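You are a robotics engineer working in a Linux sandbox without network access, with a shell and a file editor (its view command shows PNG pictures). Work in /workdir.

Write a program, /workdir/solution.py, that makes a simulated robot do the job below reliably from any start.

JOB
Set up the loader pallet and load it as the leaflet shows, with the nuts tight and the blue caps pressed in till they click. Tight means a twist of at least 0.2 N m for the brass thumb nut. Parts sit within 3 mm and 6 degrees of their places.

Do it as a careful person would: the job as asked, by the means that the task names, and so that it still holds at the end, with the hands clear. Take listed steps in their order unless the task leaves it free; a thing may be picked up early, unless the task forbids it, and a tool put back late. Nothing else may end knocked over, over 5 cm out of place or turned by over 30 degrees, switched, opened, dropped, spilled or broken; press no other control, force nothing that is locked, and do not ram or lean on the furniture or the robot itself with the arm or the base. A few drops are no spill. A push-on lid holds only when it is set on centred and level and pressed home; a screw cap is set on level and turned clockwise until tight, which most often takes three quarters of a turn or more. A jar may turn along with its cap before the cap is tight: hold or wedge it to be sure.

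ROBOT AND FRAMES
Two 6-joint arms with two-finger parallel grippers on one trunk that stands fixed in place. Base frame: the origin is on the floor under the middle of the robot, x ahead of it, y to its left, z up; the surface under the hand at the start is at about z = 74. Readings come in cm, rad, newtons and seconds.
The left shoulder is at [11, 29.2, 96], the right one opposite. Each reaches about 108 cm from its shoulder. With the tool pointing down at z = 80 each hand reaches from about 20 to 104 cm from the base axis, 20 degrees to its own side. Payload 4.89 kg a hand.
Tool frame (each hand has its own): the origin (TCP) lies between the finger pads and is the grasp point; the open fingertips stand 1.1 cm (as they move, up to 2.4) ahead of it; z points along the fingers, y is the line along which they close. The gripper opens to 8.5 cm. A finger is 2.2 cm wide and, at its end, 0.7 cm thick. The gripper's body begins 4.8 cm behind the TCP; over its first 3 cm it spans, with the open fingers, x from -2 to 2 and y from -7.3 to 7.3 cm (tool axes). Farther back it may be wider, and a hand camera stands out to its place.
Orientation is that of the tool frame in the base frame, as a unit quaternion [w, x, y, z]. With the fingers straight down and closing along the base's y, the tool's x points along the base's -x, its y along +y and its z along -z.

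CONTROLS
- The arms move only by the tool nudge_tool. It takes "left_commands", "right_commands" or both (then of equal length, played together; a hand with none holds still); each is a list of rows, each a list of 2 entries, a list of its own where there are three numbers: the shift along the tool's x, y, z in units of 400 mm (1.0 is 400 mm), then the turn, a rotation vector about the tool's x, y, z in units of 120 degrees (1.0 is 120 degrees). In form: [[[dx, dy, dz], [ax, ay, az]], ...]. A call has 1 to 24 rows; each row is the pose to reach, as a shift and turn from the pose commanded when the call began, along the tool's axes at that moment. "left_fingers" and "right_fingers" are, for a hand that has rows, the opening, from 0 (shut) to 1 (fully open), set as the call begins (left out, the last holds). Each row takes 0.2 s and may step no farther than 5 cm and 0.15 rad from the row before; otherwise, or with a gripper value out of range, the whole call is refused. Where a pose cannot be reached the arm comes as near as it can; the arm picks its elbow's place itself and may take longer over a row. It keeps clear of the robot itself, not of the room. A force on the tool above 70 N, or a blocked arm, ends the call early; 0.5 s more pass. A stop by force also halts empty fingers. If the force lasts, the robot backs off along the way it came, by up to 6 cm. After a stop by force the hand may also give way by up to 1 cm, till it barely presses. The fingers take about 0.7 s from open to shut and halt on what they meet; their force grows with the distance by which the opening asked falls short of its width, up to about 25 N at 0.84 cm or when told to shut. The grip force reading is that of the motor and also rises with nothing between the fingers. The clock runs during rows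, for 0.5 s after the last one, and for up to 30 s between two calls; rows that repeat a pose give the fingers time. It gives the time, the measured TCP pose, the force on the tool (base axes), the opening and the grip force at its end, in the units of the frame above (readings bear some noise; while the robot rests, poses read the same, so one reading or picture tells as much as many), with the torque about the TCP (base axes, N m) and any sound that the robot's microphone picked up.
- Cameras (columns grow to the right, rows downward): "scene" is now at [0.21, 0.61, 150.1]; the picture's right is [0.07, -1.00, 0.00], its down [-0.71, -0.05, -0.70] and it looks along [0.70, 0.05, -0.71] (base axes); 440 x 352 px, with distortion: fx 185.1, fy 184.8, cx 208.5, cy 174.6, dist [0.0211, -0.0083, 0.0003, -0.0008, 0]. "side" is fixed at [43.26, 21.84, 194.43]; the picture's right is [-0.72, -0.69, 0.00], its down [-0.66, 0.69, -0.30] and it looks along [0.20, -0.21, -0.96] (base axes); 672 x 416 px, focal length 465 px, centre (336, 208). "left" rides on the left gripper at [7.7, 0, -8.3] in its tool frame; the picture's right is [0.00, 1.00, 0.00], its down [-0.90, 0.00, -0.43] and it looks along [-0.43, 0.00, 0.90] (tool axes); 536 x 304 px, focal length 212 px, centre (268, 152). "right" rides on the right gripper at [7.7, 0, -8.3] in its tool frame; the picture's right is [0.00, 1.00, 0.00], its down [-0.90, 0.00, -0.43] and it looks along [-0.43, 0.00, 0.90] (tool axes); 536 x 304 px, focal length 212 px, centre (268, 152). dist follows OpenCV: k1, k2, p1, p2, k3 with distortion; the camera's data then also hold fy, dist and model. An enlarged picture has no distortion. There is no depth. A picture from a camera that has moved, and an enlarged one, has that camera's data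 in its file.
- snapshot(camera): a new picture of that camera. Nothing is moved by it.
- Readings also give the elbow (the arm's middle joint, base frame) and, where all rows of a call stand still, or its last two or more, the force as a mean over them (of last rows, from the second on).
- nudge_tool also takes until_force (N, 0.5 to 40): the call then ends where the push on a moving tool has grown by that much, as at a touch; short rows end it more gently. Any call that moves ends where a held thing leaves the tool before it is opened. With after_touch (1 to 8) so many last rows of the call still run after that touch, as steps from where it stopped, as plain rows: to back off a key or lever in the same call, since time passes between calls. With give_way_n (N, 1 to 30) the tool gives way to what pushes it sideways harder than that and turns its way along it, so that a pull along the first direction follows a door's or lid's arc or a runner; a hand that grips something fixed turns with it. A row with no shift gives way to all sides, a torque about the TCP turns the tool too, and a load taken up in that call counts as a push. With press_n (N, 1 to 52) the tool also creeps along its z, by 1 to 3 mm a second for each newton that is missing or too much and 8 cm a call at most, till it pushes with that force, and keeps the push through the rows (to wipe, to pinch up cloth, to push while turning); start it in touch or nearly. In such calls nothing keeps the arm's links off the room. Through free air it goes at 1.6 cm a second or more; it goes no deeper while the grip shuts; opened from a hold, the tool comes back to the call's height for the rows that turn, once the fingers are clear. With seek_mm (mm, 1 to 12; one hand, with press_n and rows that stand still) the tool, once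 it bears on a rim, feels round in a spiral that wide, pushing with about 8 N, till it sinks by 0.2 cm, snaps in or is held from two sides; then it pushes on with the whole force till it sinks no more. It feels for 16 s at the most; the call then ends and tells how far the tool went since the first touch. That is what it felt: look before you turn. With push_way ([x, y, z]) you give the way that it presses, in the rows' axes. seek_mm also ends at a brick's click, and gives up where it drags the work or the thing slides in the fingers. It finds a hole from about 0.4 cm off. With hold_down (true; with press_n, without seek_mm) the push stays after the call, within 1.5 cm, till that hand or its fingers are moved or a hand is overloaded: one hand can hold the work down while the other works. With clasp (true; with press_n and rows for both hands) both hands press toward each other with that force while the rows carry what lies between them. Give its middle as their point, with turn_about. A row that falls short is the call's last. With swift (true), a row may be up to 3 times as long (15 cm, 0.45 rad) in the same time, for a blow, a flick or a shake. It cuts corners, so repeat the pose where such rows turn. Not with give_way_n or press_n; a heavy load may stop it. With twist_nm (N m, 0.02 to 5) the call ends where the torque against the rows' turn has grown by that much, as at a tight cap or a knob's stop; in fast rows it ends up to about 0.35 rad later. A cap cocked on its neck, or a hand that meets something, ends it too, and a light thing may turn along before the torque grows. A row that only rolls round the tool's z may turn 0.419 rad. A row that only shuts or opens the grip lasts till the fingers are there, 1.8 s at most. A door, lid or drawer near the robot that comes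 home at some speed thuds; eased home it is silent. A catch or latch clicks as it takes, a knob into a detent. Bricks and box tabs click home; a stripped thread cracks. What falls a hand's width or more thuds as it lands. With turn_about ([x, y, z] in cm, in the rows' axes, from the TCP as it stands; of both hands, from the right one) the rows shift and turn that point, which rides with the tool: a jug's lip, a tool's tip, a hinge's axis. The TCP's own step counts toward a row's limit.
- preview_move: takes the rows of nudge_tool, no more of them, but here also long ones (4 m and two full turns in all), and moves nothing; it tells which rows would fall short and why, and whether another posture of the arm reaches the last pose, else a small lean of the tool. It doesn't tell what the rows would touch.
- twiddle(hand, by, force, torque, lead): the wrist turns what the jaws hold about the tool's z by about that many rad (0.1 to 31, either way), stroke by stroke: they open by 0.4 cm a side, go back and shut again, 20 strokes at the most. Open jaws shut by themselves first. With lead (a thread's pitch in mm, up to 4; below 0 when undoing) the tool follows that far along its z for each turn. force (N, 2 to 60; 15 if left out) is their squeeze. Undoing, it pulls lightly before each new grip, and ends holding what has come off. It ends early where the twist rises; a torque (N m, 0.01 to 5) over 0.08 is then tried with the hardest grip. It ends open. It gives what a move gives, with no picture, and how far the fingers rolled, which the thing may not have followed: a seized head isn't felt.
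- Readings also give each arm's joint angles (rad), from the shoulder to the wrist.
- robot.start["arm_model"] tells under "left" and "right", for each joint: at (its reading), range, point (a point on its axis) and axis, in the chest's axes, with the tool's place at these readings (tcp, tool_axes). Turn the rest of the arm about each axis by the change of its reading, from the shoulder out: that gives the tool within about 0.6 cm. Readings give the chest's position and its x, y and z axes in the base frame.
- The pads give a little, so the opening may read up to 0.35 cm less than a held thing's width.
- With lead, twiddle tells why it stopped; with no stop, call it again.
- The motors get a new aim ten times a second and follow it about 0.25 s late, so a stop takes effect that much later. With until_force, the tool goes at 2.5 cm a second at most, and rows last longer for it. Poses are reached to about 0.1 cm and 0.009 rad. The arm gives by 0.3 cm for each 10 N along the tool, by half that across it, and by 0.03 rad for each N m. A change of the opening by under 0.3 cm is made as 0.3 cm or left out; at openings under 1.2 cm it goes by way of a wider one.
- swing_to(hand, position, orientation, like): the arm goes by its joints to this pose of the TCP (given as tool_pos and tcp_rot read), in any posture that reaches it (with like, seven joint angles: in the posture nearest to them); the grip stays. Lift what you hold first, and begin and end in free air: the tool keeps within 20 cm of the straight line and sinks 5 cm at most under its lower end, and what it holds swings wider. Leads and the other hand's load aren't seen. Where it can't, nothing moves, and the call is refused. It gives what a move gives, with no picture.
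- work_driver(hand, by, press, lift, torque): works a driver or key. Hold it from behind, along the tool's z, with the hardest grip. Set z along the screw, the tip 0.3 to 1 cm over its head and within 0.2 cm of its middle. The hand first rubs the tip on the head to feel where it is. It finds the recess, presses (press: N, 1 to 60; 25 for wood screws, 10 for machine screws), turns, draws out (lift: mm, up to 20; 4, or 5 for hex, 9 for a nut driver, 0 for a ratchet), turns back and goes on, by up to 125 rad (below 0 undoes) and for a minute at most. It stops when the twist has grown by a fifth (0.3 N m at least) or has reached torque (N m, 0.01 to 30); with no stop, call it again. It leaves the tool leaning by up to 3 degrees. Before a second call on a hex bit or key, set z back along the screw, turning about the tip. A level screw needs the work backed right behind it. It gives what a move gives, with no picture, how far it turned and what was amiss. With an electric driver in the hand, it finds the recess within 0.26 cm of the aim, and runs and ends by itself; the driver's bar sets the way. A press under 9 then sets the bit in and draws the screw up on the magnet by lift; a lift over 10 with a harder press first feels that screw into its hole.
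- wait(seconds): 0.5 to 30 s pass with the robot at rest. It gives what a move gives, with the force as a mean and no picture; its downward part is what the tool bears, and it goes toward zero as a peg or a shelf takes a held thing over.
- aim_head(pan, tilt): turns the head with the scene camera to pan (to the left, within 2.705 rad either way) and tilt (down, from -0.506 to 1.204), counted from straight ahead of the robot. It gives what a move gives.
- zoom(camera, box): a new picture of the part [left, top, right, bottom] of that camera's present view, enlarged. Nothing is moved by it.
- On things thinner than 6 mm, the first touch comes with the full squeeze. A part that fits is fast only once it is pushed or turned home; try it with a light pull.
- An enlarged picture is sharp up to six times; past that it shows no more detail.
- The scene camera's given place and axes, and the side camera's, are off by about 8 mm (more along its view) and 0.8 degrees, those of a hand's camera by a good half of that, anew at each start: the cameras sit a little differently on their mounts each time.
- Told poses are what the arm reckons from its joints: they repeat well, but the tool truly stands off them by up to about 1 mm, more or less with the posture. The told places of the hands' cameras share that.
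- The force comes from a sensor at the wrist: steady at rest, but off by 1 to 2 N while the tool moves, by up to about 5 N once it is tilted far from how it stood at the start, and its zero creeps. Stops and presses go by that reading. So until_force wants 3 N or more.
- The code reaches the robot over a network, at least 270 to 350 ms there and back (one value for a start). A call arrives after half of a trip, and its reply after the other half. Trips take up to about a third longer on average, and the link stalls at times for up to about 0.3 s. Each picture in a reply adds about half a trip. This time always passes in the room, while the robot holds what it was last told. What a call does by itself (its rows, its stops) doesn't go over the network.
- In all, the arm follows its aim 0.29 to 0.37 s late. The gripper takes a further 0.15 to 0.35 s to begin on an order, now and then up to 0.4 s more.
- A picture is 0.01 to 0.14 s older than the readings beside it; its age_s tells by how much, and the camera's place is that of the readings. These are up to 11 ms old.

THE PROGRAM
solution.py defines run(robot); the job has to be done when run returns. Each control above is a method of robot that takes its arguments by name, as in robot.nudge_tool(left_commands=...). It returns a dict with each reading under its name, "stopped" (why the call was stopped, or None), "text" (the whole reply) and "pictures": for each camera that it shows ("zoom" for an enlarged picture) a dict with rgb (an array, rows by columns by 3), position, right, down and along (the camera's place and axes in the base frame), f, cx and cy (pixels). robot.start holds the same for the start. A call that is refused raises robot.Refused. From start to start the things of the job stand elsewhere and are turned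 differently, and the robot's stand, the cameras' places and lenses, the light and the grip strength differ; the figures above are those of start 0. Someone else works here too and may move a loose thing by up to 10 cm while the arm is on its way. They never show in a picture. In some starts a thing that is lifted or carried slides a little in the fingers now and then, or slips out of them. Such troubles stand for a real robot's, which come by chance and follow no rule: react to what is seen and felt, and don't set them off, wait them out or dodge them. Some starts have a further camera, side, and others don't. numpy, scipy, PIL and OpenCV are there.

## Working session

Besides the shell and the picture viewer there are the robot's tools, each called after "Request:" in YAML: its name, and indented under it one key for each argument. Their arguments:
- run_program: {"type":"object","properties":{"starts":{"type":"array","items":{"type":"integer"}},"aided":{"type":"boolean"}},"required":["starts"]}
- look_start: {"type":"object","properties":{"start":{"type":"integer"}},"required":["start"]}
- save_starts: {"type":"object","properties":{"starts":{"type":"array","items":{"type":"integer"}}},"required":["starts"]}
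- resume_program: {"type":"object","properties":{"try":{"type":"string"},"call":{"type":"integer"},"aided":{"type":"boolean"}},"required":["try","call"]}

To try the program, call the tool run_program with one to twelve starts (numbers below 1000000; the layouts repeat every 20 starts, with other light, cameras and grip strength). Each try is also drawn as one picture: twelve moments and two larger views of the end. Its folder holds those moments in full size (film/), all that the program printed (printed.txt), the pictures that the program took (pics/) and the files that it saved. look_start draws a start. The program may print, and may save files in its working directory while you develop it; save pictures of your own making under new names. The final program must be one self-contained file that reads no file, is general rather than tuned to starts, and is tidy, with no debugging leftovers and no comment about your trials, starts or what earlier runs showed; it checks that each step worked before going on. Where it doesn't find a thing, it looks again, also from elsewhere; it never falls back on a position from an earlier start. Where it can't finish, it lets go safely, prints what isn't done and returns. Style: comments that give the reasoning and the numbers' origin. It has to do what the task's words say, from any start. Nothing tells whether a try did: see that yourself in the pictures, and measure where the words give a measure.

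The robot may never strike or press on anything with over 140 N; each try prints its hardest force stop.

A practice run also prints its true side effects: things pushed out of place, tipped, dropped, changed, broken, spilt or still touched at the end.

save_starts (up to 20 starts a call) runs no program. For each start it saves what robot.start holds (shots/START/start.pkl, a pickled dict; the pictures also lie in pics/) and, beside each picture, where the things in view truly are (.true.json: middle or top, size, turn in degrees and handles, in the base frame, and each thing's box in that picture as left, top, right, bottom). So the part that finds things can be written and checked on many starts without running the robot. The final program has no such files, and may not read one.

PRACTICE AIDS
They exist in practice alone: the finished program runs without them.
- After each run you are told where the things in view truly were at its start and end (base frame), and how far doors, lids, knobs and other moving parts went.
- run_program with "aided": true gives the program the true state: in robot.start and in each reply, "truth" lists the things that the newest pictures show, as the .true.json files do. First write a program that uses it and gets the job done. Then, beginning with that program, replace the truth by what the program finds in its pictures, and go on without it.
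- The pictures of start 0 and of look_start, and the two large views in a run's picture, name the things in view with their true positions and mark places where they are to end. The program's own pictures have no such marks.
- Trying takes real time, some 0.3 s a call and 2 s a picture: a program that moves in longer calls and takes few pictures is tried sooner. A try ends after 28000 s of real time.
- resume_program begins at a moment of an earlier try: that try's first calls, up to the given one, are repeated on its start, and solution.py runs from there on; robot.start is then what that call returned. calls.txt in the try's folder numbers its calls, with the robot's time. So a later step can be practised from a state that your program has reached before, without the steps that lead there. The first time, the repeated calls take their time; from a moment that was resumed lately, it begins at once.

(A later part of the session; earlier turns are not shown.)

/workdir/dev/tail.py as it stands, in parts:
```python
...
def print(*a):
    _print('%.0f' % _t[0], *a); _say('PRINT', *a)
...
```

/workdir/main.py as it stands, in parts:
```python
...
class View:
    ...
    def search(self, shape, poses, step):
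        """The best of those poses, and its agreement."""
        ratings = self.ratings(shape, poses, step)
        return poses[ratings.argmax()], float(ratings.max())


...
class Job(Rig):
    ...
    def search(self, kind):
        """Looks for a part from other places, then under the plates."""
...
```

Request:
run_program:
  starts: [20,21,24,27,28,30,34,37,38,36]

```text
start 20: the program ran to its end; ended at 1176 s after 485 calls; force stops 0; side effects: none; picture: runs/015_start20/film.png
truly, at the start (base frame, cm): plate spacer middle [62.2, 45.6, 74.8], turned 7.0 degrees; plate spacer middle [67.1, 23.7, 74.8], turned 174.0 degrees; plate spacer middle [96.5, 35.9, 74.8], turned 52.0 degrees; plate spacer middle [61.1, 35.8, 74.7], turned 92.0 degrees; pocket plate middle [63.8, 45.5, 76.0], turned -113.0 degrees; pocket plate middle [59.9, -21.7, 76.5], turned -80.0 degrees; cast blank middle [84.8, 24.3, 77.7], turned -99.0 degrees; finished hub middle [91.1, -24.2, 77.6], turned -26.0 degrees; cast blank middle [100.3, 27.2, 77.7], turned -14.0 degrees; finished hub middle [91.0, -34.0, 77.6], turned 81.0 degrees; cast blank middle [85.7, 42.0, 77.7], turned -91.0 degrees; finished hub middle [82.9, -44.1, 77.6], turned 92.0 degrees; yellow lot marker middle [63.0, -43.7, 76.9], turned 95.0 degrees; brass thumb nut middle [93.2, 40.3, 74.8], turned -87.0 degrees; brass thumb nut middle [63.9, 3.9, 74.8], turned 88.0 degrees; brass thumb nut middle [92.3, 52.8, 74.8], turned 81.0 degrees
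truly, at the end (base frame, cm): plate spacer middle [74.6, -12.8, 75.9], turned -39.0 degrees; plate spacer middle [83.4, 14.8, 75.9], turned -172.0 degrees; plate spacer middle [74.6, 14.8, 75.9], turned 17.0 degrees; pocket plate middle [74.6, 1.0, 77.8], turned -90.0 degrees; pocket plate middle [83.4, 1.0, 77.8], turned -90.0 degrees; cast blank middle [84.8, 24.3, 77.7], turned -99.0 degrees; finished hub middle [91.1, -24.2, 77.6], turned -26.0 degrees; cast blank middle [100.3, 27.2, 77.7], turned -14.0 degrees; finished hub middle [91.0, -34.0, 77.6], turned 81.0 degrees; cast blank middle [85.7, 42.0, 77.7], turned -91.0 degrees; finished hub middle [82.9, -44.1, 77.6], turned 92.0 degrees; yellow lot marker middle [63.0, -43.7, 76.9], turned 95.0 degrees; brass thumb nut middle [74.6, -12.8, 78.0], turned -97.0 degrees; brass thumb nut middle [74.6, 14.8, 78.0], turned 129.0 degrees; brass thumb nut middle [92.7, 48.4, 74.8], turned -68.0 degrees; brass thumb nut middle [83.3, 14.8, 78.0], turned 83.0 degrees
385 the left arm was stopped: stopped in row 5 (left hand): the held thing left the tool; the commanded pose is now the measured one
385 a nut has left the fingers
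600 a nut did not take the thread
629 a nut did not take the thread
654 a nut did not take the thread
682 a nut did not take the thread
710 a nut did not take the thread
737 a nut did not take the thread
760 a nut did not take the thread
787 a nut did not take the thread
812 a nut did not take the thread
841 a nut did not take the thread
871 a nut did not take the thread
900 a nut did not take the thread
928 a nut did not take the thread
1173 the left arm was stopped: stopped in row 4 (left hand): the held thing left the tool; the commanded pose is now the measured one
1173 a nut has left the fingers
1173 gave up: too many troubles
1176 not done: ['nut', 'hub', 'hub', 'hub', 'cap', 'cap', 'cap', 'blank', 'blank', 'blank', 'marker']

start 21: the program ran to its end; ended at 1454 s after 603 calls; force stops 0; side effects: lp blank1 is still touched; picture: runs/015_start21/film.png
truly, at the start (base frame, cm): plate spacer middle [62.3, 33.5, 74.8], turned 170.0 degrees; plate spacer middle [52.0, 41.7, 74.8], turned 26.0 degrees; plate spacer middle [89.6, 28.3, 74.8], turned 95.0 degrees; plate spacer middle [93.8, 24.5, 74.8], turned 110.0 degrees; pocket plate middle [48.6, 28.1, 75.9], turned 115.0 degrees; pocket plate middle [59.9, -9.1, 76.3], turned -156.0 degrees; cast blank middle [76.2, 19.2, 77.7], turned 132.0 degrees; finished hub middle [85.0, -56.1, 77.6], turned 174.0 degrees; cast blank middle [74.1, 31.2, 77.7], turned -116.0 degrees; finished hub middle [57.9, -34.3, 77.6], turned -32.0 degrees; cast blank middle [73.6, 45.7, 77.7], turned 41.0 degrees; finished hub middle [54.8, -47.2, 77.6], turned -62.0 degrees; yellow lot marker middle [72.0, -29.6, 76.9], turned 76.0 degrees; brass thumb nut middle [81.1, 10.7, 74.8], turned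 -158.0 degrees; brass thumb nut middle [63.9, 42.5, 74.8], turned 162.0 degrees; brass thumb nut middle [67.0, 22.5, 74.8], turned -101.0 degrees
truly, at the end (base frame, cm): plate spacer middle [64.6, -17.8, 75.9], turned 140.0 degrees; plate spacer middle [73.3, -17.8, 76.0], turned -5.0 degrees; plate spacer middle [64.6, 9.8, 75.9], turned 80.0 degrees; plate spacer middle [73.4, 9.8, 76.0], turned 125.0 degrees; pocket plate middle [79.2, -5.2, 76.7], turned 66.0 degrees; pocket plate middle [64.6, -4.0, 77.8], turned 90.0 degrees; cast blank middle [50.9, 50.6, 77.7], turned 162.0 degrees; finished hub middle [85.0, -56.1, 77.6], turned 174.0 degrees; cast blank middle [41.9, 55.8, 102.7], turned -101.0 degrees; finished hub middle [57.9, -34.3, 77.6], turned -32.0 degrees; cast blank middle [73.6, 45.7, 77.7], turned 41.0 degrees; finished hub middle [54.8, -47.2, 77.6], turned -62.0 degrees; yellow lot marker middle [72.0, -29.6, 76.9], turned 76.0 degrees; brass thumb nut middle [64.6, -17.8, 78.0], turned -167.0 degrees; brass thumb nut middle [65.0, 24.3, 74.8], turned 159.0 degrees; brass thumb nut middle [67.0, 22.5, 74.8], turned -101.0 degrees
342 the right arm was stopped: stopped in row 9 (right hand): the held thing left the tool; the commanded pose is now the measured one
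342 a plate has left the fingers
380 a plate did not go in
562 the left arm was stopped: stopped in row 11 (left hand): the held thing left the tool; the commanded pose is now the measured one
562 a nut has left the fingers
842 the left arm was stopped: stopped in row 3 (left hand): the held thing left the tool; the commanded pose is now the measured one
842 a blank has left the fingers
887 the left arm was stopped: stopped in row 4 (left hand): the held thing left the tool; the commanded pose is now the measured one
887 a blank has left the fingers
1389 something is in the way under a blank
1397 something is in the way under a blank
1405 something is in the way under a blank
1414 something is in the way under a blank
1424 something is in the way under a blank
1433 something is in the way under a blank
1441 something is in the way under a blank
1450 something is in the way under a blank
1450 gave up: too many troubles
1454 not done: ['nut', 'nut', 'hub', 'hub', 'hub', 'cap', 'cap', 'cap', 'blank', 'blank', 'blank', 'marker']

start 24: the program ran to its end; ended at 1338 s after 543 calls; force stops 0; side effects: none; picture: runs/015_start24/film.png
truly, at the start (base frame, cm): plate spacer middle [55.6, 23.3, 74.8], turned -165.0 degrees; plate spacer middle [69.5, 22.0, 74.8], turned 129.0 degrees; plate spacer middle [79.3, 23.0, 74.8], turned 103.0 degrees; plate spacer middle [75.8, 18.8, 74.8], turned -45.0 degrees; pocket plate middle [43.8, 9.7, 76.5], turned -101.0 degrees; pocket plate middle [45.8, -23.0, 76.5], turned -90.0 degrees; cast blank middle [48.2, 41.5, 77.7], turned 79.0 degrees; finished hub middle [79.2, -36.8, 77.6], turned -102.0 degrees; cast blank middle [69.6, 32.8, 77.7], turned 38.0 degrees; finished hub middle [44.8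, -44.7, 77.6], turned 155.0 degrees; cast blank middle [62.1, 49.2, 77.7], turned -45.0 degrees; finished hub middle [54.2, -59.7, 77.6], turned 143.0 degrees; yellow lot marker middle [57.8, -33.4, 76.9], turned 89.0 degrees; brass thumb nut middle [62.9, 20.8, 74.8], turned 44.0 degrees; brass thumb nut middle [89.4, 23.7, 74.8], turned 92.0 degrees; brass thumb nut middle [43.3, 32.2, 74.8], turned 1.0 degrees
truly, at the end (base frame, cm): plate spacer middle [68.4, -17.8, 75.9], turned -179.0 degrees; plate spacer middle [59.6, 9.8, 75.9], turned 114.0 degrees; plate spacer middle [68.4, 9.8, 75.9], turned 118.0 degrees; plate spacer middle [59.6, -17.8, 75.9], turned -75.0 degrees; pocket plate middle [59.6, -3.9, 77.8], turned -90.0 degrees; pocket plate middle [68.4, -3.9, 77.8], turned -90.0 degrees; cast blank middle [59.6, -12.1, 78.9], turned 31.0 degrees; finished hub middle [68.4, 4.2, 78.8], turned -53.0 degrees; cast blank middle [59.6, -3.9, 78.9], turned 12.0 degrees; finished hub middle [68.4, -11.9, 78.8], turned -164.0 degrees; cast blank middle [59.6, 4.1, 78.9], turned -86.0 degrees; finished hub middle [68.3, -3.9, 78.8], turned -160.0 degrees; yellow lot marker middle [64.0, -21.9, 78.1], turned 90.0 degrees; brass thumb nut middle [68.4, 9.8, 78.0], turned 95.0 degrees; brass thumb nut middle [59.6, -17.8, 78.0], turned 53.0 degrees; brass thumb nut middle [68.4, -17.8, 78.0], turned -50.0 degrees
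1337 not done: []

start 27: the program ran to its end; ended at 1377 s after 584 calls; force stops 0; side effects: none; picture: runs/015_start27/film.png
truly, at the start (base frame, cm): plate spacer middle [89.5, 13.2, 74.8], turned 84.0 degrees; plate spacer middle [52.3, -12.9, 74.8], turned -40.0 degrees; plate spacer middle [89.5, 20.7, 74.8], turned 43.0 degrees; plate spacer middle [48.2, 25.8, 74.8], turned 159.0 degrees; pocket plate middle [49.0, 17.6, 76.6], turned 118.0 degrees; pocket plate middle [50.5, -32.3, 76.5], turned 102.0 degrees; cast blank middle [79.4, 34.4, 77.7], turned -173.0 degrees; finished hub middle [85.2, -45.3, 77.6], turned -31.0 degrees; cast blank middle [69.2, 18.2, 77.7], turned 19.0 degrees; finished hub middle [65.5, -56.0, 77.6], turned -107.0 degrees; cast blank middle [65.0, 35.9, 77.7], turned -178.0 degrees; finished hub middle [80.2, -59.8, 77.6], turned -73.0 degrees; yellow lot marker middle [71.1, -45.3, 76.9], turned 177.0 degrees; brass thumb nut middle [86.4, 3.1, 74.8], turned 131.0 degrees; brass thumb nut middle [59.9, 28.7, 74.8], turned 148.0 degrees; brass thumb nut middle [77.4, 12.0, 74.8], turned -78.0 degrees
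truly, at the end (base frame, cm): plate spacer middle [73.4, -0.2, 75.9], turned 99.0 degrees; plate spacer middle [73.4, -27.8, 75.9], turned -70.0 degrees; plate spacer middle [64.6, -0.2, 75.9], turned 28.0 degrees; plate spacer middle [64.6, -27.8, 75.9], turned 99.0 degrees; pocket plate middle [73.4, -14.1, 77.8], turned 90.0 degrees; pocket plate middle [64.6, -14.0, 77.8], turned 90.0 degrees; cast blank middle [64.6, -14.1, 78.9], turned 141.0 degrees; finished hub middle [73.4, -14.0, 78.8], turned -12.0 degrees; cast blank middle [64.6, -21.9, 78.9], turned -11.0 degrees; finished hub middle [73.4, -22.0, 78.8], turned -73.0 degrees; cast blank middle [64.6, -6.0, 78.9], turned 152.0 degrees; finished hub middle [73.5, -5.9, 78.8], turned -32.0 degrees; yellow lot marker middle [69.1, -31.9, 78.1], turned -90.0 degrees; brass thumb nut middle [73.4, -27.8, 78.0], turned 73.0 degrees; brass thumb nut middle [64.6, -27.8, 78.0], turned 89.0 degrees; brass thumb nut middle [64.6, -0.2, 78.0], turned -39.0 degrees
1377 not done: []

start 28: the program ran to its end; ended at 1336 s after 569 calls; force stops 0; side effects: none; picture: runs/015_start28/film.png
truly, at the start (base frame, cm): plate spacer middle [93.7, -4.2, 74.8], turned -137.0 degrees; plate spacer middle [82.0, 40.9, 74.8], turned 76.0 degrees; plate spacer middle [86.7, 42.2, 74.8], turned -10.0 degrees; plate spacer middle [90.8, 38.4, 74.8], turned 160.0 degrees; pocket plate middle [63.4, 22.0, 76.0], turned -82.0 degrees; pocket plate middle [64.7, -19.3, 76.5], turned 46.0 degrees; cast blank middle [90.3, 10.2, 77.7], turned 107.0 degrees; finished hub middle [85.7, -32.1, 77.6], turned 22.0 degrees; cast blank middle [93.1, 23.7, 77.7], turned 46.0 degrees; finished hub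 middle [89.8, -43.9, 77.6], turned 124.0 degrees; cast blank middle [79.0, 12.9, 77.7], turned -106.0 degrees; finished hub middle [80.8, -61.0, 77.6], turned -50.0 degrees; yellow lot marker middle [94.5, -54.4, 76.9], turned 159.0 degrees; brass thumb nut middle [81.0, 36.4, 74.8], turned 33.0 degrees; brass thumb nut middle [54.0, -7.1, 74.8], turned 115.0 degrees; brass thumb nut middle [82.1, 22.7, 74.8], turned -159.0 degrees
truly, at the end (base frame, cm): plate spacer middle [83.4, -22.8, 75.9], turned -152.0 degrees; plate spacer middle [74.6, -22.8, 75.9], turned 47.0 degrees; plate spacer middle [83.5, 4.8, 75.9], turned -10.0 degrees; plate spacer middle [74.6, 4.8, 75.9], turned 130.0 degrees; pocket plate middle [83.5, -9.0, 77.8], turned 90.0 degrees; pocket plate middle [74.6, -9.0, 77.8], turned 90.0 degrees; cast blank middle [74.6, -16.9, 78.9], turned 92.0 degrees; finished hub middle [83.5, -8.9, 78.8], turned 36.0 degrees; cast blank middle [74.7, -1.0, 78.9], turned 31.0 degrees; finished hub middle [83.5, -0.9, 78.8], turned 155.0 degrees; cast blank middle [74.6, -9.0, 78.9], turned -121.0 degrees; finished hub middle [83.5, -16.9, 78.8], turned -19.0 degrees; yellow lot marker middle [79.0, -26.9, 78.1], turned 90.0 degrees; brass thumb nut middle [74.6, 4.8, 78.0], turned -5.0 degrees; brass thumb nut middle [83.4, -22.8, 78.0], turned 79.0 degrees; brass thumb nut middle [74.6, -22.8, 78.0], turned 133.0 degrees
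1098 a hub does not show at its site
1336 not done: []

start 30: the program ran to its end; ended at 1266 s after 525 calls; force stops 0; side effects: none; picture: runs/015_start30/film.png
truly, at the start (base frame, cm): plate spacer middle [81.3, 45.0, 74.8], turned -109.0 degrees; plate spacer middle [64.2, 26.3, 74.8], turned -170.0 degrees; plate spacer middle [75.1, 33.4, 74.8], turned 170.0 degrees; plate spacer middle [68.6, 31.8, 74.8], turned -23.0 degrees; pocket plate middle [52.1, 14.2, 76.5], turned -73.0 degrees; pocket plate middle [50.7, -19.6, 76.5], turned 103.0 degrees; cast blank middle [80.8, 16.5, 77.7], turned 175.0 degrees; finished hub middle [74.9, -32.9, 77.6], turned -133.0 degrees; cast blank middle [92.1, 26.2, 77.7], turned -157.0 degrees; finished hub middle [91.3, -36.1, 77.6], turned -24.0 degrees; cast blank middle [74.7, 39.8, 77.7], turned -1.0 degrees; finished hub middle [81.1, -44.3, 77.6], turned 87.0 degrees; yellow lot marker middle [69.6, -42.5, 76.9], turned 0.0 degrees; brass thumb nut middle [48.4, 34.4, 74.8], turned -164.0 degrees; brass thumb nut middle [62.5, 33.4, 74.8], turned -30.0 degrees; brass thumb nut middle [66.0, 17.5, 74.8], turned -33.0 degrees
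truly, at the end (base frame, cm): plate spacer middle [64.6, 9.8, 75.9], turned -139.0 degrees; plate spacer middle [73.4, 9.8, 75.9], turned -155.0 degrees; plate spacer middle [64.6, -17.8, 75.9], turned 140.0 degrees; plate spacer middle [73.4, -17.8, 75.9], turned -56.0 degrees; pocket plate middle [64.6, -3.9, 77.8], turned -90.0 degrees; pocket plate middle [73.4, -4.0, 77.8], turned 90.0 degrees; cast blank middle [64.7, -12.1, 78.9], turned 145.0 degrees; finished hub middle [73.4, 4.0, 78.8], turned -102.0 degrees; cast blank middle [64.6, 4.0, 78.9], turned -172.0 degrees; finished hub middle [73.4, -12.0, 78.8], turned -12.0 degrees; cast blank middle [64.7, -4.0, 78.9], turned -33.0 degrees; finished hub middle [73.5, -4.0, 78.8], turned 119.0 degrees; yellow lot marker middle [69.0, -21.9, 78.1], turned 90.0 degrees; brass thumb nut middle [64.6, 9.8, 78.0], turned 149.0 degrees; brass thumb nut middle [73.4, 9.8, 78.0], turned 72.0 degrees; brass thumb nut middle [73.4, -17.8, 78.0], turned -78.0 degrees
1266 not done: []

start 34: the program ran to its end; ended at 1316 s after 562 calls; force stops 0; side effects: none; picture: runs/015_start34/film.png
truly, at the start (base frame, cm): plate spacer middle [60.3, 41.9, 74.8], turned -177.0 degrees; plate spacer middle [49.8, 32.6, 74.8], turned 124.0 degrees; plate spacer middle [54.4, 44.9, 74.8], turned 73.0 degrees; plate spacer middle [73.5, 38.9, 74.8], turned 178.0 degrees; pocket plate middle [38.8, 19.9, 76.0], turned -93.0 degrees; pocket plate middle [38.7, -20.4, 76.5], turned -79.0 degrees; cast blank middle [60.9, 23.0, 77.7], turned -33.0 degrees; finished hub middle [66.1, -26.5, 77.6], turned -120.0 degrees; cast blank middle [60.8, 34.5, 77.7], turned -140.0 degrees; finished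 hub middle [84.7, -29.8, 77.6], turned -91.0 degrees; cast blank middle [61.9, 50.8, 77.7], turned 73.0 degrees; finished hub middle [62.8, -42.9, 77.6], turned 15.0 degrees; yellow lot marker middle [49.3, -35.4, 76.9], turned 102.0 degrees; brass thumb nut middle [42.3, 0.0, 74.8], turned -110.0 degrees; brass thumb nut middle [68.7, 25.8, 74.8], turned 92.0 degrees; brass thumb nut middle [72.1, 31.8, 74.8], turned 119.0 degrees
truly, at the end (base frame, cm): plate spacer middle [63.4, -12.8, 75.9], turned 137.0 degrees; plate spacer middle [63.3, 14.8, 75.9], turned 123.0 degrees; plate spacer middle [54.6, 14.8, 75.9], turned 43.0 degrees; plate spacer middle [54.6, -12.8, 75.9], turned 133.0 degrees; pocket plate middle [63.4, 1.0, 77.8], turned -90.0 degrees; pocket plate middle [54.6, 1.1, 77.8], turned -90.0 degrees; cast blank middle [54.7, 9.0, 78.9], turned -46.0 degrees; finished hub middle [63.5, -6.9, 78.8], turned -103.0 degrees; cast blank middle [54.7, 1.0, 78.9], turned -174.0 degrees; finished hub middle [63.5, 0.9, 78.8], turned -57.0 degrees; cast blank middle [54.6, -7.0, 78.9], turned 15.0 degrees; finished hub middle [63.6, 8.9, 78.8], turned 69.0 degrees; yellow lot marker middle [59.1, -16.8, 78.1], turned 90.0 degrees; brass thumb nut middle [54.6, -12.8, 78.0], turned -130.0 degrees; brass thumb nut middle [63.4, -12.8, 78.0], turned 54.0 degrees; brass thumb nut middle [54.6, 14.8, 78.0], turned 91.0 degrees
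1316 not done: []

start 37: the program ran to its end; ended at 1310 s after 558 calls; force stops 0; side effects: none; picture: runs/015_start37/film.png
truly, at the start (base frame, cm): plate spacer middle [71.5, 24.2, 74.8], turned -155.0 degrees; plate spacer middle [56.5, 35.4, 74.8], turned 23.0 degrees; plate spacer middle [91.3, 10.2, 74.8], turned -97.0 degrees; plate spacer middle [87.5, 18.6, 74.8], turned -141.0 degrees; pocket plate middle [58.6, 14.7, 76.5], turned 86.0 degrees; pocket plate middle [53.0, -23.3, 76.0], turned -102.0 degrees; cast blank middle [74.7, 16.6, 77.7], turned -78.0 degrees; finished hub middle [79.3, -30.1, 77.6], turned -99.0 degrees; cast blank middle [80.0, 27.0, 77.7], turned 177.0 degrees; finished hub middle [84.1, -42.7, 77.6], turned 91.0 degrees; cast blank middle [84.3, 41.1, 77.7], turned 177.0 degrees; finished hub middle [80.9, -54.5, 77.6], turned -37.0 degrees; yellow lot marker middle [64.4, -39.5, 76.9], turned -100.0 degrees; brass thumb nut middle [72.5, 31.8, 74.8], turned 140.0 degrees; brass thumb nut middle [60.2, 45.2, 74.8], turned -51.0 degrees; brass thumb nut middle [63.0, 39.0, 74.8], turned 89.0 degrees
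truly, at the end (base frame, cm): plate spacer middle [69.6, -17.8, 75.9], turned -173.0 degrees; plate spacer middle [78.4, -17.8, 75.9], turned -22.0 degrees; plate spacer middle [69.6, 9.8, 75.9], turned -97.0 degrees; plate spacer middle [78.4, 9.8, 75.9], turned -126.0 degrees; pocket plate middle [69.6, -4.0, 77.8], turned 90.0 degrees; pocket plate middle [78.4, -4.0, 77.8], turned -90.0 degrees; cast blank middle [69.6, -4.0, 78.9], turned -95.0 degrees; finished hub middle [78.4, -3.9, 78.8], turned -84.0 degrees; cast blank middle [69.6, 3.9, 78.9], turned 159.0 degrees; finished hub middle [78.5, 4.1, 78.8], turned 121.0 degrees; cast blank middle [69.5, -12.1, 78.9], turned 130.0 degrees; finished hub middle [78.5, -12.0, 78.8], turned -9.0 degrees; yellow lot marker middle [74.1, -21.9, 78.1], turned -90.0 degrees; brass thumb nut middle [69.6, -17.8, 78.0], turned 92.0 degrees; brass thumb nut middle [78.4, 9.8, 78.0], turned -101.0 degrees; brass thumb nut middle [69.6, 9.8, 78.0], turned 32.0 degrees
363 the left arm was stopped: stopped in row 3 (left hand): the held thing left the tool; the commanded pose is now the measured one
363 a nut has left the fingers
1310 not done: []

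start 38: the program ran to its end; ended at 1330 s after 581 calls; force stops 0; side effects: none; picture: runs/015_start38/film.png
truly, at the start (base frame, cm): plate spacer middle [52.6, 49.4, 74.8], turned -73.0 degrees; plate spacer middle [73.2, 33.2, 74.8], turned -52.0 degrees; plate spacer middle [48.3, 40.7, 74.8], turned 98.0 degrees; plate spacer middle [56.0, 24.5, 74.8], turned 132.0 degrees; pocket plate middle [45.5, 18.8, 76.5], turned -103.0 degrees; pocket plate middle [45.1, -18.4, 76.5], turned -91.0 degrees; cast blank middle [63.8, 25.3, 77.7], turned -107.0 degrees; finished hub middle [76.5, -30.1, 77.6], turned 37.0 degrees; cast blank middle [86.2, 33.5, 77.7], turned -120.0 degrees; finished hub middle [61.4, -45.0, 77.6], turned -29.0 degrees; cast blank middle [45.2, 49.9, 77.7], turned 115.0 degrees; finished hub middle [88.2, -37.3, 77.6], turned -12.0 degrees; yellow lot marker middle [58.3, -32.9, 76.9], turned -9.0 degrees; brass thumb nut middle [59.6, 33.8, 74.8], turned 71.0 degrees; brass thumb nut middle [57.7, 39.2, 74.8], turned -155.0 degrees; brass thumb nut middle [76.2, 46.7, 74.8], turned 107.0 degrees
truly, at the end (base frame, cm): plate spacer middle [68.4, -12.8, 75.9], turned -117.0 degrees; plate spacer middle [59.6, 14.8, 75.9], turned -66.0 degrees; plate spacer middle [59.6, -12.8, 75.9], turned 23.0 degrees; plate spacer middle [68.5, 14.8, 75.9], turned 147.0 degrees; pocket plate middle [59.6, 1.0, 77.8], turned -90.0 degrees; pocket plate middle [68.5, 1.0, 77.8], turned -90.0 degrees; cast blank middle [59.6, 9.0, 78.9], turned -118.0 degrees; finished hub middle [68.5, -6.9, 78.8], turned 51.0 degrees; cast blank middle [59.7, 1.0, 78.9], turned -153.0 degrees; finished hub middle [68.5, 1.0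, 78.8], turned 18.0 degrees; cast blank middle [59.6, -6.9, 78.9], turned 55.0 degrees; finished hub middle [68.5, 9.1, 78.8], turned 30.0 degrees; yellow lot marker middle [64.1, -16.9, 78.1], turned 90.0 degrees; brass thumb nut middle [59.6, -12.8, 78.0], turned 15.0 degrees; brass thumb nut middle [68.4, -12.8, 78.0], turned 161.0 degrees; brass thumb nut middle [68.4, 14.8, 78.0], turned 109.0 degrees
352 the left arm was stopped: stopped in row 5 (left hand): the held thing left the tool; the commanded pose is now the measured one
352 a nut has left the fingers
1330 not done: []

start 36: the program ran to its end; ended at 1402 s after 570 calls; force stops 0; side effects: none; picture: runs/015_start36/film.png
truly, at the start (base frame, cm): plate spacer middle [59.2, 9.8, 74.8], turned 72.0 degrees; plate spacer middle [69.7, 30.6, 74.8], turned 162.0 degrees; plate spacer middle [46.0, -10.4, 74.8], turned 32.0 degrees; plate spacer middle [62.3, 3.9, 74.8], turned 177.0 degrees; pocket plate middle [37.8, 9.7, 76.3], turned -86.0 degrees; pocket plate middle [56.6, -19.4, 76.3], turned 174.0 degrees; cast blank middle [72.1, -2.8, 77.7], turned 91.0 degrees; finished hub middle [70.8, -39.6, 77.6], turned -102.0 degrees; cast blank middle [60.7, 40.7, 77.7], turned 40.0 degrees; finished hub middle [64.3, -50.8, 77.6], turned 7.0 degrees; cast blank middle [52.3, 9.0, 77.7], turned 177.0 degrees; finished hub middle [52.7, -71.5, 77.6], turned -8.0 degrees; yellow lot marker middle [55.0, -39.5, 76.9], turned 172.0 degrees; brass thumb nut middle [52.6, 29.5, 74.8], turned -117.0 degrees; brass thumb nut middle [49.1, 19.8, 74.8], turned 98.0 degrees; brass thumb nut middle [78.2, 12.1, 74.8], turned 170.0 degrees
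truly, at the end (base frame, cm): plate spacer middle [63.4, -0.2, 75.9], turned 72.0 degrees; plate spacer middle [54.6, -0.2, 75.9], turned 118.0 degrees; plate spacer middle [63.4, -27.8, 75.9], turned 3.0 degrees; plate spacer middle [54.6, -27.8, 75.9], turned 177.0 degrees; pocket plate middle [63.4, -14.0, 77.8], turned -90.0 degrees; pocket plate middle [54.6, -14.0, 77.8], turned -90.0 degrees; cast blank middle [54.5, -21.9, 78.9], turned 73.0 degrees; finished hub middle [63.4, -6.0, 78.8], turned -71.0 degrees; cast blank middle [54.6, -6.1, 78.9], turned -2.0 degrees; finished hub middle [63.4, -21.9, 78.8], turned 37.0 degrees; cast blank middle [54.6, -14.0, 78.9], turned 162.0 degrees; finished hub middle [63.4, -14.0, 78.8], turned 52.0 degrees; yellow lot marker middle [59.0, -31.8, 78.1], turned -91.0 degrees; brass thumb nut middle [63.4, -0.2, 78.0], turned -95.0 degrees; brass thumb nut middle [54.6, -0.2, 78.0], turned 68.0 degrees; brass thumb nut middle [54.6, -27.8, 78.0], turned 120.0 degrees
1107 the fingers met something on their way to a cap
1290 a marker did not go in
1309 a marker did not go in
1327 a marker did not go in
1346 a marker did not go in
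1364 a marker did not go in
1402 not done: []
```

```bash
cd /workdir; git add -A src dev; git commit -qm "first whole job" ; cat > dev/stats.py <<'E'
import sys,re,glob,numpy as np
np.set_printoptions(suppress=True,precision=2,linewidth=200)
R={}
for d in sum([glob.glob('/workdir/runs/'+a+'*') for a in sys.argv[1:]],[]):
    for l in open(d+'/moves.txt'):
        if not l.startswith('   #'): continue
        w=l.split(); arr=[np.array(a.split(),float) for a in re.findall(r'\[([^\]]*)\]',l) if not re.search('[a-z]',a)]
        if w[1]=='HOLD': R.setdefault(('HOLD',w[3]),[]).append(np.r_[arr[0][[0,1,5]],arr[1],arr[2]])
        if w[1]=='SITE': R.setdefault(('SITE',w[3]+w[4][:1].strip('[')),[]).append(np.r_[arr[0][[0,1,5]],arr[1]])
        if w[1]=='PLACED': R.setdefault(('PLACED',w[3]),[]).append(np.r_[arr[0],arr[1]])
        if w[1]=='INSERT': R.setdefault(('INSERT',w[2]),[]).append([float(w[4])])
        if w[1]=='TWIST' and len(arr[0])>1: R.setdefault(('TWIST',''),[]).append([float(w[3]),arr[0].max(),len(arr[0])])
for k in sorted(R):
    a=np.array(R[k]); print(k,len(a)); 
    for n,q in (('lo',2),('med',50),('hi',98)): print('  ',n.ljust(3),np.percentile(a,q,axis=0))
E
python3 dev/stats.py 015_start2[478] 015_start3
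```

```text
('HOLD', 'blank') 24
   lo  [-0.02 -0.02  0.   -0.06 -0.02  0.01 -0.22 -0.91  0.    0.25  0.35  0.54]
   med [ 0.07  0.    0.   -0.02 -0.    0.07  0.04 -0.33 -0.    0.54  0.56  0.6 ]
   hi  [0.19 0.02 0.   0.08 0.02 0.23 0.32 0.12 0.   0.64 0.65 0.66]
('HOLD', 'cap') 24
   lo  [-0.07 -0.04  0.   -0.23 -0.04  0.04 -0.21 -1.39  0.    0.56  0.62  0.63]
   med [-0.01 -0.01  0.   -0.11 -0.01  0.15  0.11  0.88  0.    0.64  0.68  0.69]
   hi  [ 0.06  0.03  0.    0.11  0.01  0.23  0.34  1.7  -0.    0.73  0.75  0.82]
('HOLD', 'hub') 24
   lo  [-0.04 -0.04  0.   -0.07 -0.03  0.   -0.35 -0.8   0.    0.37  0.51  0.7 ]
   med [ 0.06 -0.01  0.    0.01 -0.01  0.06 -0.1  -0.39 -0.    0.56  0.7   0.78]
   hi  [ 0.15  0.03  0.    0.07  0.01  0.2   0.23 -0.03  0.    0.78  0.81  0.84]
('HOLD', 'marker') 13
   lo  [-0.06 -0.03  0.   -0.33 -0.04 -0.16 -0.4  -0.83  0.    0.67  0.68  0.74]
   med [ 0.    0.    0.   -0.23 -0.01  0.01 -0.16  2.93  0.    0.71  0.7   0.78]
   hi  [0.11 0.01 0.   0.02 0.01 0.09 0.18 3.28 0.   0.75 0.76 0.8 ]
('HOLD', 'nut') 36
   lo  [-0.02 -0.03  0.   -0.09 -0.03  0.01 -0.34 -1.94  0.    0.31  0.49  0.5 ]
   med [ 0.04  0.    0.    0.01  0.    0.08  0.03 -1.24  0.    0.51  0.56  0.56]
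   hi  [ 0.11  0.02  0.    0.08  0.02  0.21  0.23 -0.53  0.    0.7   0.76  0.78]
('HOLD', 'plate') 17
   lo  [-0.06 -0.06 -0.9  -0.07 -0.04 -0.06 -0.04 -0.65 -1.79  0.29  0.36  0.65]
   med [ 0.02 -0.01 -0.09  0.02  0.    0.    0.19 -0.03 -0.08  0.77  0.79  0.82]
   hi  [0.08 0.02 0.92 0.1  0.03 0.4  0.52 0.73 0.93 0.84 0.86 0.86]
('HOLD', 'spacer') 32
   lo  [-0.11 -0.02  0.   -0.16 -0.02 -0.01 -0.36 -1.49 -0.    0.37  0.62  0.64]
   med [ 0.02  0.    0.   -0.07  0.    0.12 -0.02 -1.08 -0.    0.69  0.73  0.76]
   hi  [ 0.06  0.02  0.    0.03  0.01  0.21  0.24 -0.69  0.    0.83  0.82  0.86]
('INSERT', 'blank') 24
   lo  [-0.02]
   med [0.04]
   hi  [0.13]
('INSERT', 'cap') 24
   lo  [-0.1]
   med [-0.01]
   hi  [0.11]
('INSERT', 'hub') 24
   lo  [-0.09]
   med [0.03]
   hi  [0.08]
('INSERT', 'marker') 13
   lo  [0.01]
   med [0.14]
   hi  [0.35]
('INSERT', 'nut') 32
   lo  [-0.11]
   med [0.07]
   hi  [0.18]
('INSERT', 'plate') 16
   lo  [-0.15]
   med [-0.03]
   hi  [0.14]
('INSERT', 'spacer') 32
   lo  [-0.01]
   med [0.04]
   hi  [0.11]
('PLACED', 'blank') 24
   lo  [-0.1  -0.11  0.    0.    0.   -3.73  0.63  0.97]
   med [ 0.01 -0.01 -0.   -0.   -0.    0.01  0.68  1.  ]
   hi  [0.11 0.12 0.   0.   0.   4.23 0.73 1.  ]
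('PLACED', 'cap') 24
   lo  [-0.09 -0.05  0.    0.    0.   -0.01  0.72  1.  ]
   med [ 0.02 -0.01  0.    0.    0.   -0.    0.77  1.  ]
   hi  [0.13 0.12 0.   0.   0.   0.02 0.82 1.  ]
('PLACED', 'hub') 24
   lo  [-0.11 -0.2   0.    0.    0.   -4.91  0.7   1.  ]
   med [ 0.05  0.01 -0.    0.   -0.   -0.1   0.76  1.  ]
   hi  [ 0.14  0.14 -0.    0.    0.    5.08  0.84  1.  ]
('PLACED', 'marker') 8
   lo  [-0.02 -0.11  0.    0.    0.   -0.8   0.69  1.  ]
   med [ 0.01  0.03  0.    0.    0.   -0.3   0.76  1.  ]
   hi  [ 0.1   0.09  0.    0.   -0.    0.05  0.8   1.  ]
('PLACED', 'nut') 32
   lo  [-0.06 -0.1   0.    0.   -0.   -0.39  0.51  1.  ]
   med [-0.01 -0.02  0.    0.   -0.    0.    0.57  1.  ]
   hi  [0.06 0.06 0.   0.   0.   0.07 0.67 1.  ]
('PLACED', 'plate') 16
   lo  [-0.05 -0.07 -0.12 -0.13 -0.27 -0.03  0.86  0.94]
   med [ 0.03 -0.01 -0.03 -0.01  0.03  0.06  0.88  0.97]
   hi  [0.06 0.12 0.03 0.17 0.48 0.23 0.9  1.  ]
('PLACED', 'spacer') 32
   lo  [-0.07 -0.1  -0.   -0.    0.   -0.    0.66  1.  ]
   med [ 0.03 -0.02  0.   -0.    0.   -0.    0.73  1.  ]
   hi  [0.08 0.05 0.   0.   0.   0.   0.76 1.  ]
('SITE', 'hub') 24
   lo  [-0.05 -0.02  0.    0.68  0.66]
   med [0.   0.03 0.   0.76 0.7 ]
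   hi  [0.07 0.1  0.   0.86 0.73]
('SITE', 'plate') 48
   lo  [-0.09 -0.11 -0.19  0.87  0.14]
   med [-0.01  0.02 -0.05  0.96  0.23]
   hi  [0.08 0.09 0.12 0.99 0.45]
('SITE', 'socket') 13
   lo  [-0.03 -0.08  0.    0.86  1.  ]
   med [ 0.01 -0.02  0.    0.9   1.  ]
   hi  [0.05 0.06 0.   0.92 1.  ]
('SITE', 'spacedp') 16
   lo  [-0.11 -0.15 -0.06  0.32  0.2 ]
   med [-0.01  0.01  0.    0.62  0.27]
   hi  [0.04 0.09 0.17 0.74 0.34]
('SITE', 'stud') 32
   lo  [-0.06 -0.1   0.    0.61  1.  ]
   med [-0.01 -0.01 -0.    0.69  1.  ]
   hi  [0.05 0.06 0.   0.8  1.  ]
('SITE', 'studt') 32
   lo  [-0.08 -0.12  0.    0.54  1.  ]
   med [-0.   -0.04  0.    0.67  1.  ]
   hi  [0.05 0.04 0.   0.73 1.  ]
('TWIST', '') 32
   lo  [-0.16  0.27  2.62]
   med [0.02 0.32 8.5 ]
   hi  [ 0.14  0.36 16.  ]bash: git: command not found
bash: git: command not found
```

```bash
cd /workdir && grep -n "#" runs/015_start20/moves.txt | sed -n '/STEP nut/,$p' | cut -c1-170 | head -50; grep -n -A22 "^59[0-9]\.\|^58[5-9]\." runs/015_start20/moves.txt | cut -c1-200 | head -20
```

```text
147:   # STEP nut view 61 cpu 68
150:   # PICK nut left cost 0.00 [76.48 43.94 74.  ] shift [ 0.01 -0.05 -0.  ] seen True kept True bbbccchhhmnnnn
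154:   # STEP nut view 62 cpu 69
156:   # PRINT the left arm was stopped: stopped in row 5 (left hand): the held thing left the tool; the commanded pose is now the measured one
157:   # STEP nut view 62 cpu 69
158:   # PRINT a nut has left the fingers
159:   # STEP nut view 62 cpu 69
161:   # STEP nut view 64 cpu 71
163:   # PICK nut left cost 0.00 [63.88  3.87 74.  ] shift [-0.03 -0.03 -0.  ] seen True kept True bbbccchhhmnnnn
167:   # STEP nut view 65 cpu 73
169:   # HOLD 065_place nut steady [ 0.06  0.    0.    0.   -0.    0.  ] loose [ 0.02  0.    0.09  0.01 -0.97  0.  ] [0.49 0.56 0.56]
170:   # SITE 065_place stud tip [ 0.01 -0.02 -0.    0.   -0.    0.  ] [0.61 1.  ]
174:   # INSERT nut gap -0.19 F [-1.2 -1.1  2.7]
178:   # PULL 3.3 [-0.1 -0.8 -2.1]
185:   # TWIST h 0.36 gone 5.10 [0]
191:   # TWIST h 0.26 gone 5.10 [0]
197:   # TWIST h 0.16 gone 5.10 [0]
204:   # TWIST h 0.06 gone 5.10 [0]
211:   # TWIST h -0.04 gone 5.10 [0]
218:   # TWIST h -0.15 gone 5.10 [0]
240:   # TWIST h -0.22 gone 3.91 [0.   0.21 0.2  0.25 0.26 0.25 0.22 0.21 0.18 0.18 0.15 0.11 0.11 0.14 0.19 0.23]
244:   # PLACED 066_place nut [ 0.01 -0.04  0.    0.   -0.   -0.  ] [0.59 1.  ]
245:   # STEP nut view 67 cpu 73
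247:   # PICK nut left cost 0.00 [77.84 49.47 74.  ] shift [-0.13  0.11 -0.  ] seen True kept True bbbccchhhmnnn
251:   # STEP nut view 68 cpu 74
253:   # HOLD 068_place nut steady [ 0.1   0.04  0.   -0.    0.   -0.  ] loose [-0.18 -0.    0.56  0.15 -2.37  0.  ] [0.24 0.24 0.36]
254:   # SITE 068_place stud tip [-0.04 -0.04 -0.    0.   -0.    0.  ] [0.62 1.  ]
258:   # INSERT nut gap -1.29 F [-0.3 -0.4 -0.6]
262:   # PULL 0.1 [-0.2  0.1 -0.6]
264:   # PRINT a nut did not take the thread
265:   # STEP nut view 69 cpu 75
268:   # HOLD 069_place nut steady [-0.06 -0.01 -0.   -0.   -0.   -0.  ] loose [ 0.03  0.01  0.    0.05 -1.85 -0.  ] [0.38 0.41 0.42]
269:   # SITE 069_place stud tip [-0.02 -0.04 -0.    0.   -0.    0.  ] [0.6 1. ]
273:   # INSERT nut gap -1.39 F [ 0.8 -0.2  0.9]
277:   # PULL -0.8 [-0.6 -0.7 -0.8]
279:   # PRINT a nut did not take the thread
280:   # STEP nut view 70 cpu 75
283:   # HOLD 070_place nut steady [-0.06  0.01 -0.   -0.   -0.   -0.  ] loose [ 0.14  0.01 -0.1  -0.05 -2.21 -0.  ] [0.32 0.33 0.37]
284:   # SITE 070_place stud tip [-0.03 -0.01 -0.    0.   -0.    0.  ] [0.63 1.  ]
288:   # INSERT nut gap -1.41 F [-0.3 -0.1  1.1]
292:   # PULL -0.2 [-0.5 -0.3 -0.3]
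294:   # PRINT a nut did not take the thread
295:   # STEP nut view 71 cpu 75
298:   # HOLD 071_place nut steady [-0.03  0.01 -0.   -0.   -0.   -0.  ] loose [ 0.14  0.01 -0.1   0.02 -1.65 -0.  ] [0.39 0.37 0.42]
299:   # SITE 071_place stud tip [-0.01 -0.02 -0.    0.   -0.    0.  ] [0.59 1.  ]
303:   # INSERT nut gap -1.44 F [-0.7  0.1  0.6]
307:   # PULL -0.1 [-0.1 -0.1 -0.7]
309:   # PRINT a nut did not take the thread
310:   # STEP nut view 72 cpu 76
313:   # HOLD 072_place nut steady [-0.06 -0.   -0.   -0.   -0.   -0.  ] loose [ 0.2   0.   -0.17  0.12 -2.46  0.  ] [0.29 0.36 0.4 ]
257:590.9 l press<insert<place rows 5 op None {'press_n': 8, 'push_way': [-0.04128808761604813, -0.0026732781959368603, 0.9991437070835691], 'seek_mm': 3} -> [74.35, -12.8, 79.97] err [-0.03, 0.05, -1
258-   # INSERT nut gap -1.29 F [-0.3 -0.4 -0.6]
259:596.4 l screw<start_nut<place rows 23 op None  -> [74.82, -12.84, 79.96] err [0.02, 0.02, 0.05] roll -2.68 F [-0.4, -0.4, 0.7] Mz 0.00 w 2.68  
260:597.6 l follow<glide<holds_fast rows 1 op None  -> [74.83, -12.83, 79.96] err [0.01, 0.01, 0.0] roll -2.67 F [-0.4, -0.2, 0.1] Mz 0.00 w 2.68  
261:598.7 l follow<glide<holds_fast rows 1 op None  -> [74.83, -12.81, 80.15] err [0.01, 0.03, -0.03] roll -2.67 F [-0.2, 0.1, -0.6] Mz -0.01 w 2.68  
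262-   # PULL 0.1 [-0.2  0.1 -0.6]
263:599.9 l follow<glide<holds_fast rows 1 op None  -> [74.82, -12.83, 80.03] err [0.0, 0.01, 0.07] roll -2.67 F [-0.1, -0.1, -0.5] Mz 0.01 w 2.68  
264-   # PRINT a nut did not take the thread
265-   # STEP nut view 69 cpu 75
266-603.7 l follow<travel<hover rows 14 op None  -> [78.59, -0.71, 86.36] err [0.07, -0.01, -0.06] roll -1.31 F [-0.4, -0.4, -0.4] Mz 0.01 w 2.68  
267-607.4 l follow<travel<hover rows 14 op None  -> [83.31, 14.68, 86.3] err [0.09, -0.06, -0.12] roll 0.43 F [-0.6, -0.8, -0.4] Mz 0.01 w 2.68  
268-   # HOLD 069_place nut steady [-0.06 -0.01 -0.   -0.   -0.   -0.  ] loose [ 0.03  0.01  0.    0.05 -1.85 -0.  ] [0.38 0.41 0.42]
269-   # SITE 069_place stud tip [-0.02 -0.04 -0.    0.   -0.    0.  ] [0.6 1. ]
270-610.7 l feel<insert<place rows 9 op None {'until_force': 4.0} -> [83.19, 14.68, 81.95] err [0.04, -0.01, -0.04] roll 0.43 F [-0.2, -0.5, -0.3] Mz 0.01 w 2.68  
271-612.7 l feel<insert<place rows 5 op None {'until_force': 5.0} -> [83.2, 14.68, 81.1] err [0.05, -0.01, -0.02] roll 0.43 F [-0.4, -0.5, 0.0] Mz 0.02 w 2.68  
272-619.9 l press<insert<place rows 5 op None {'press_n': 8, 'push_way': [-0.04128742871045853, -0.0026744054968125663, 0.9991437312948113], 'seek_mm': 3} -> [83.17, 14.75, 79.88] err [0.02, 0.06, -1.
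273-   # INSERT nut gap -1.39 F [ 0.8 -0.2  0.9]
274-625.4 l screw<start_nut<place rows 23 op None  -> [83.62, 14.85, 79.89] err [-0.12, 0.02, 0.07] roll -2.77 F [-5.3, -1.2, 1.6] Mz 0.01 w 2.68  
275-626.5 l follow<glide<holds_fast rows 1 op None  -> [83.61, 14.86, 79.89] err [-0.01, 0.01, 0.0] roll -2.77 F [-1.8, -1.1, -0.8] Mz 0.00 w 2.68  
276-627.7 l follow<glide<holds_fast rows 1 op None  -> [83.64, 14.85, 80.11] err [0.02, 0.0, 0.0] roll -2.77 F [-0.6, -0.7, -0.8] Mz -0.01 w 2.68  
```

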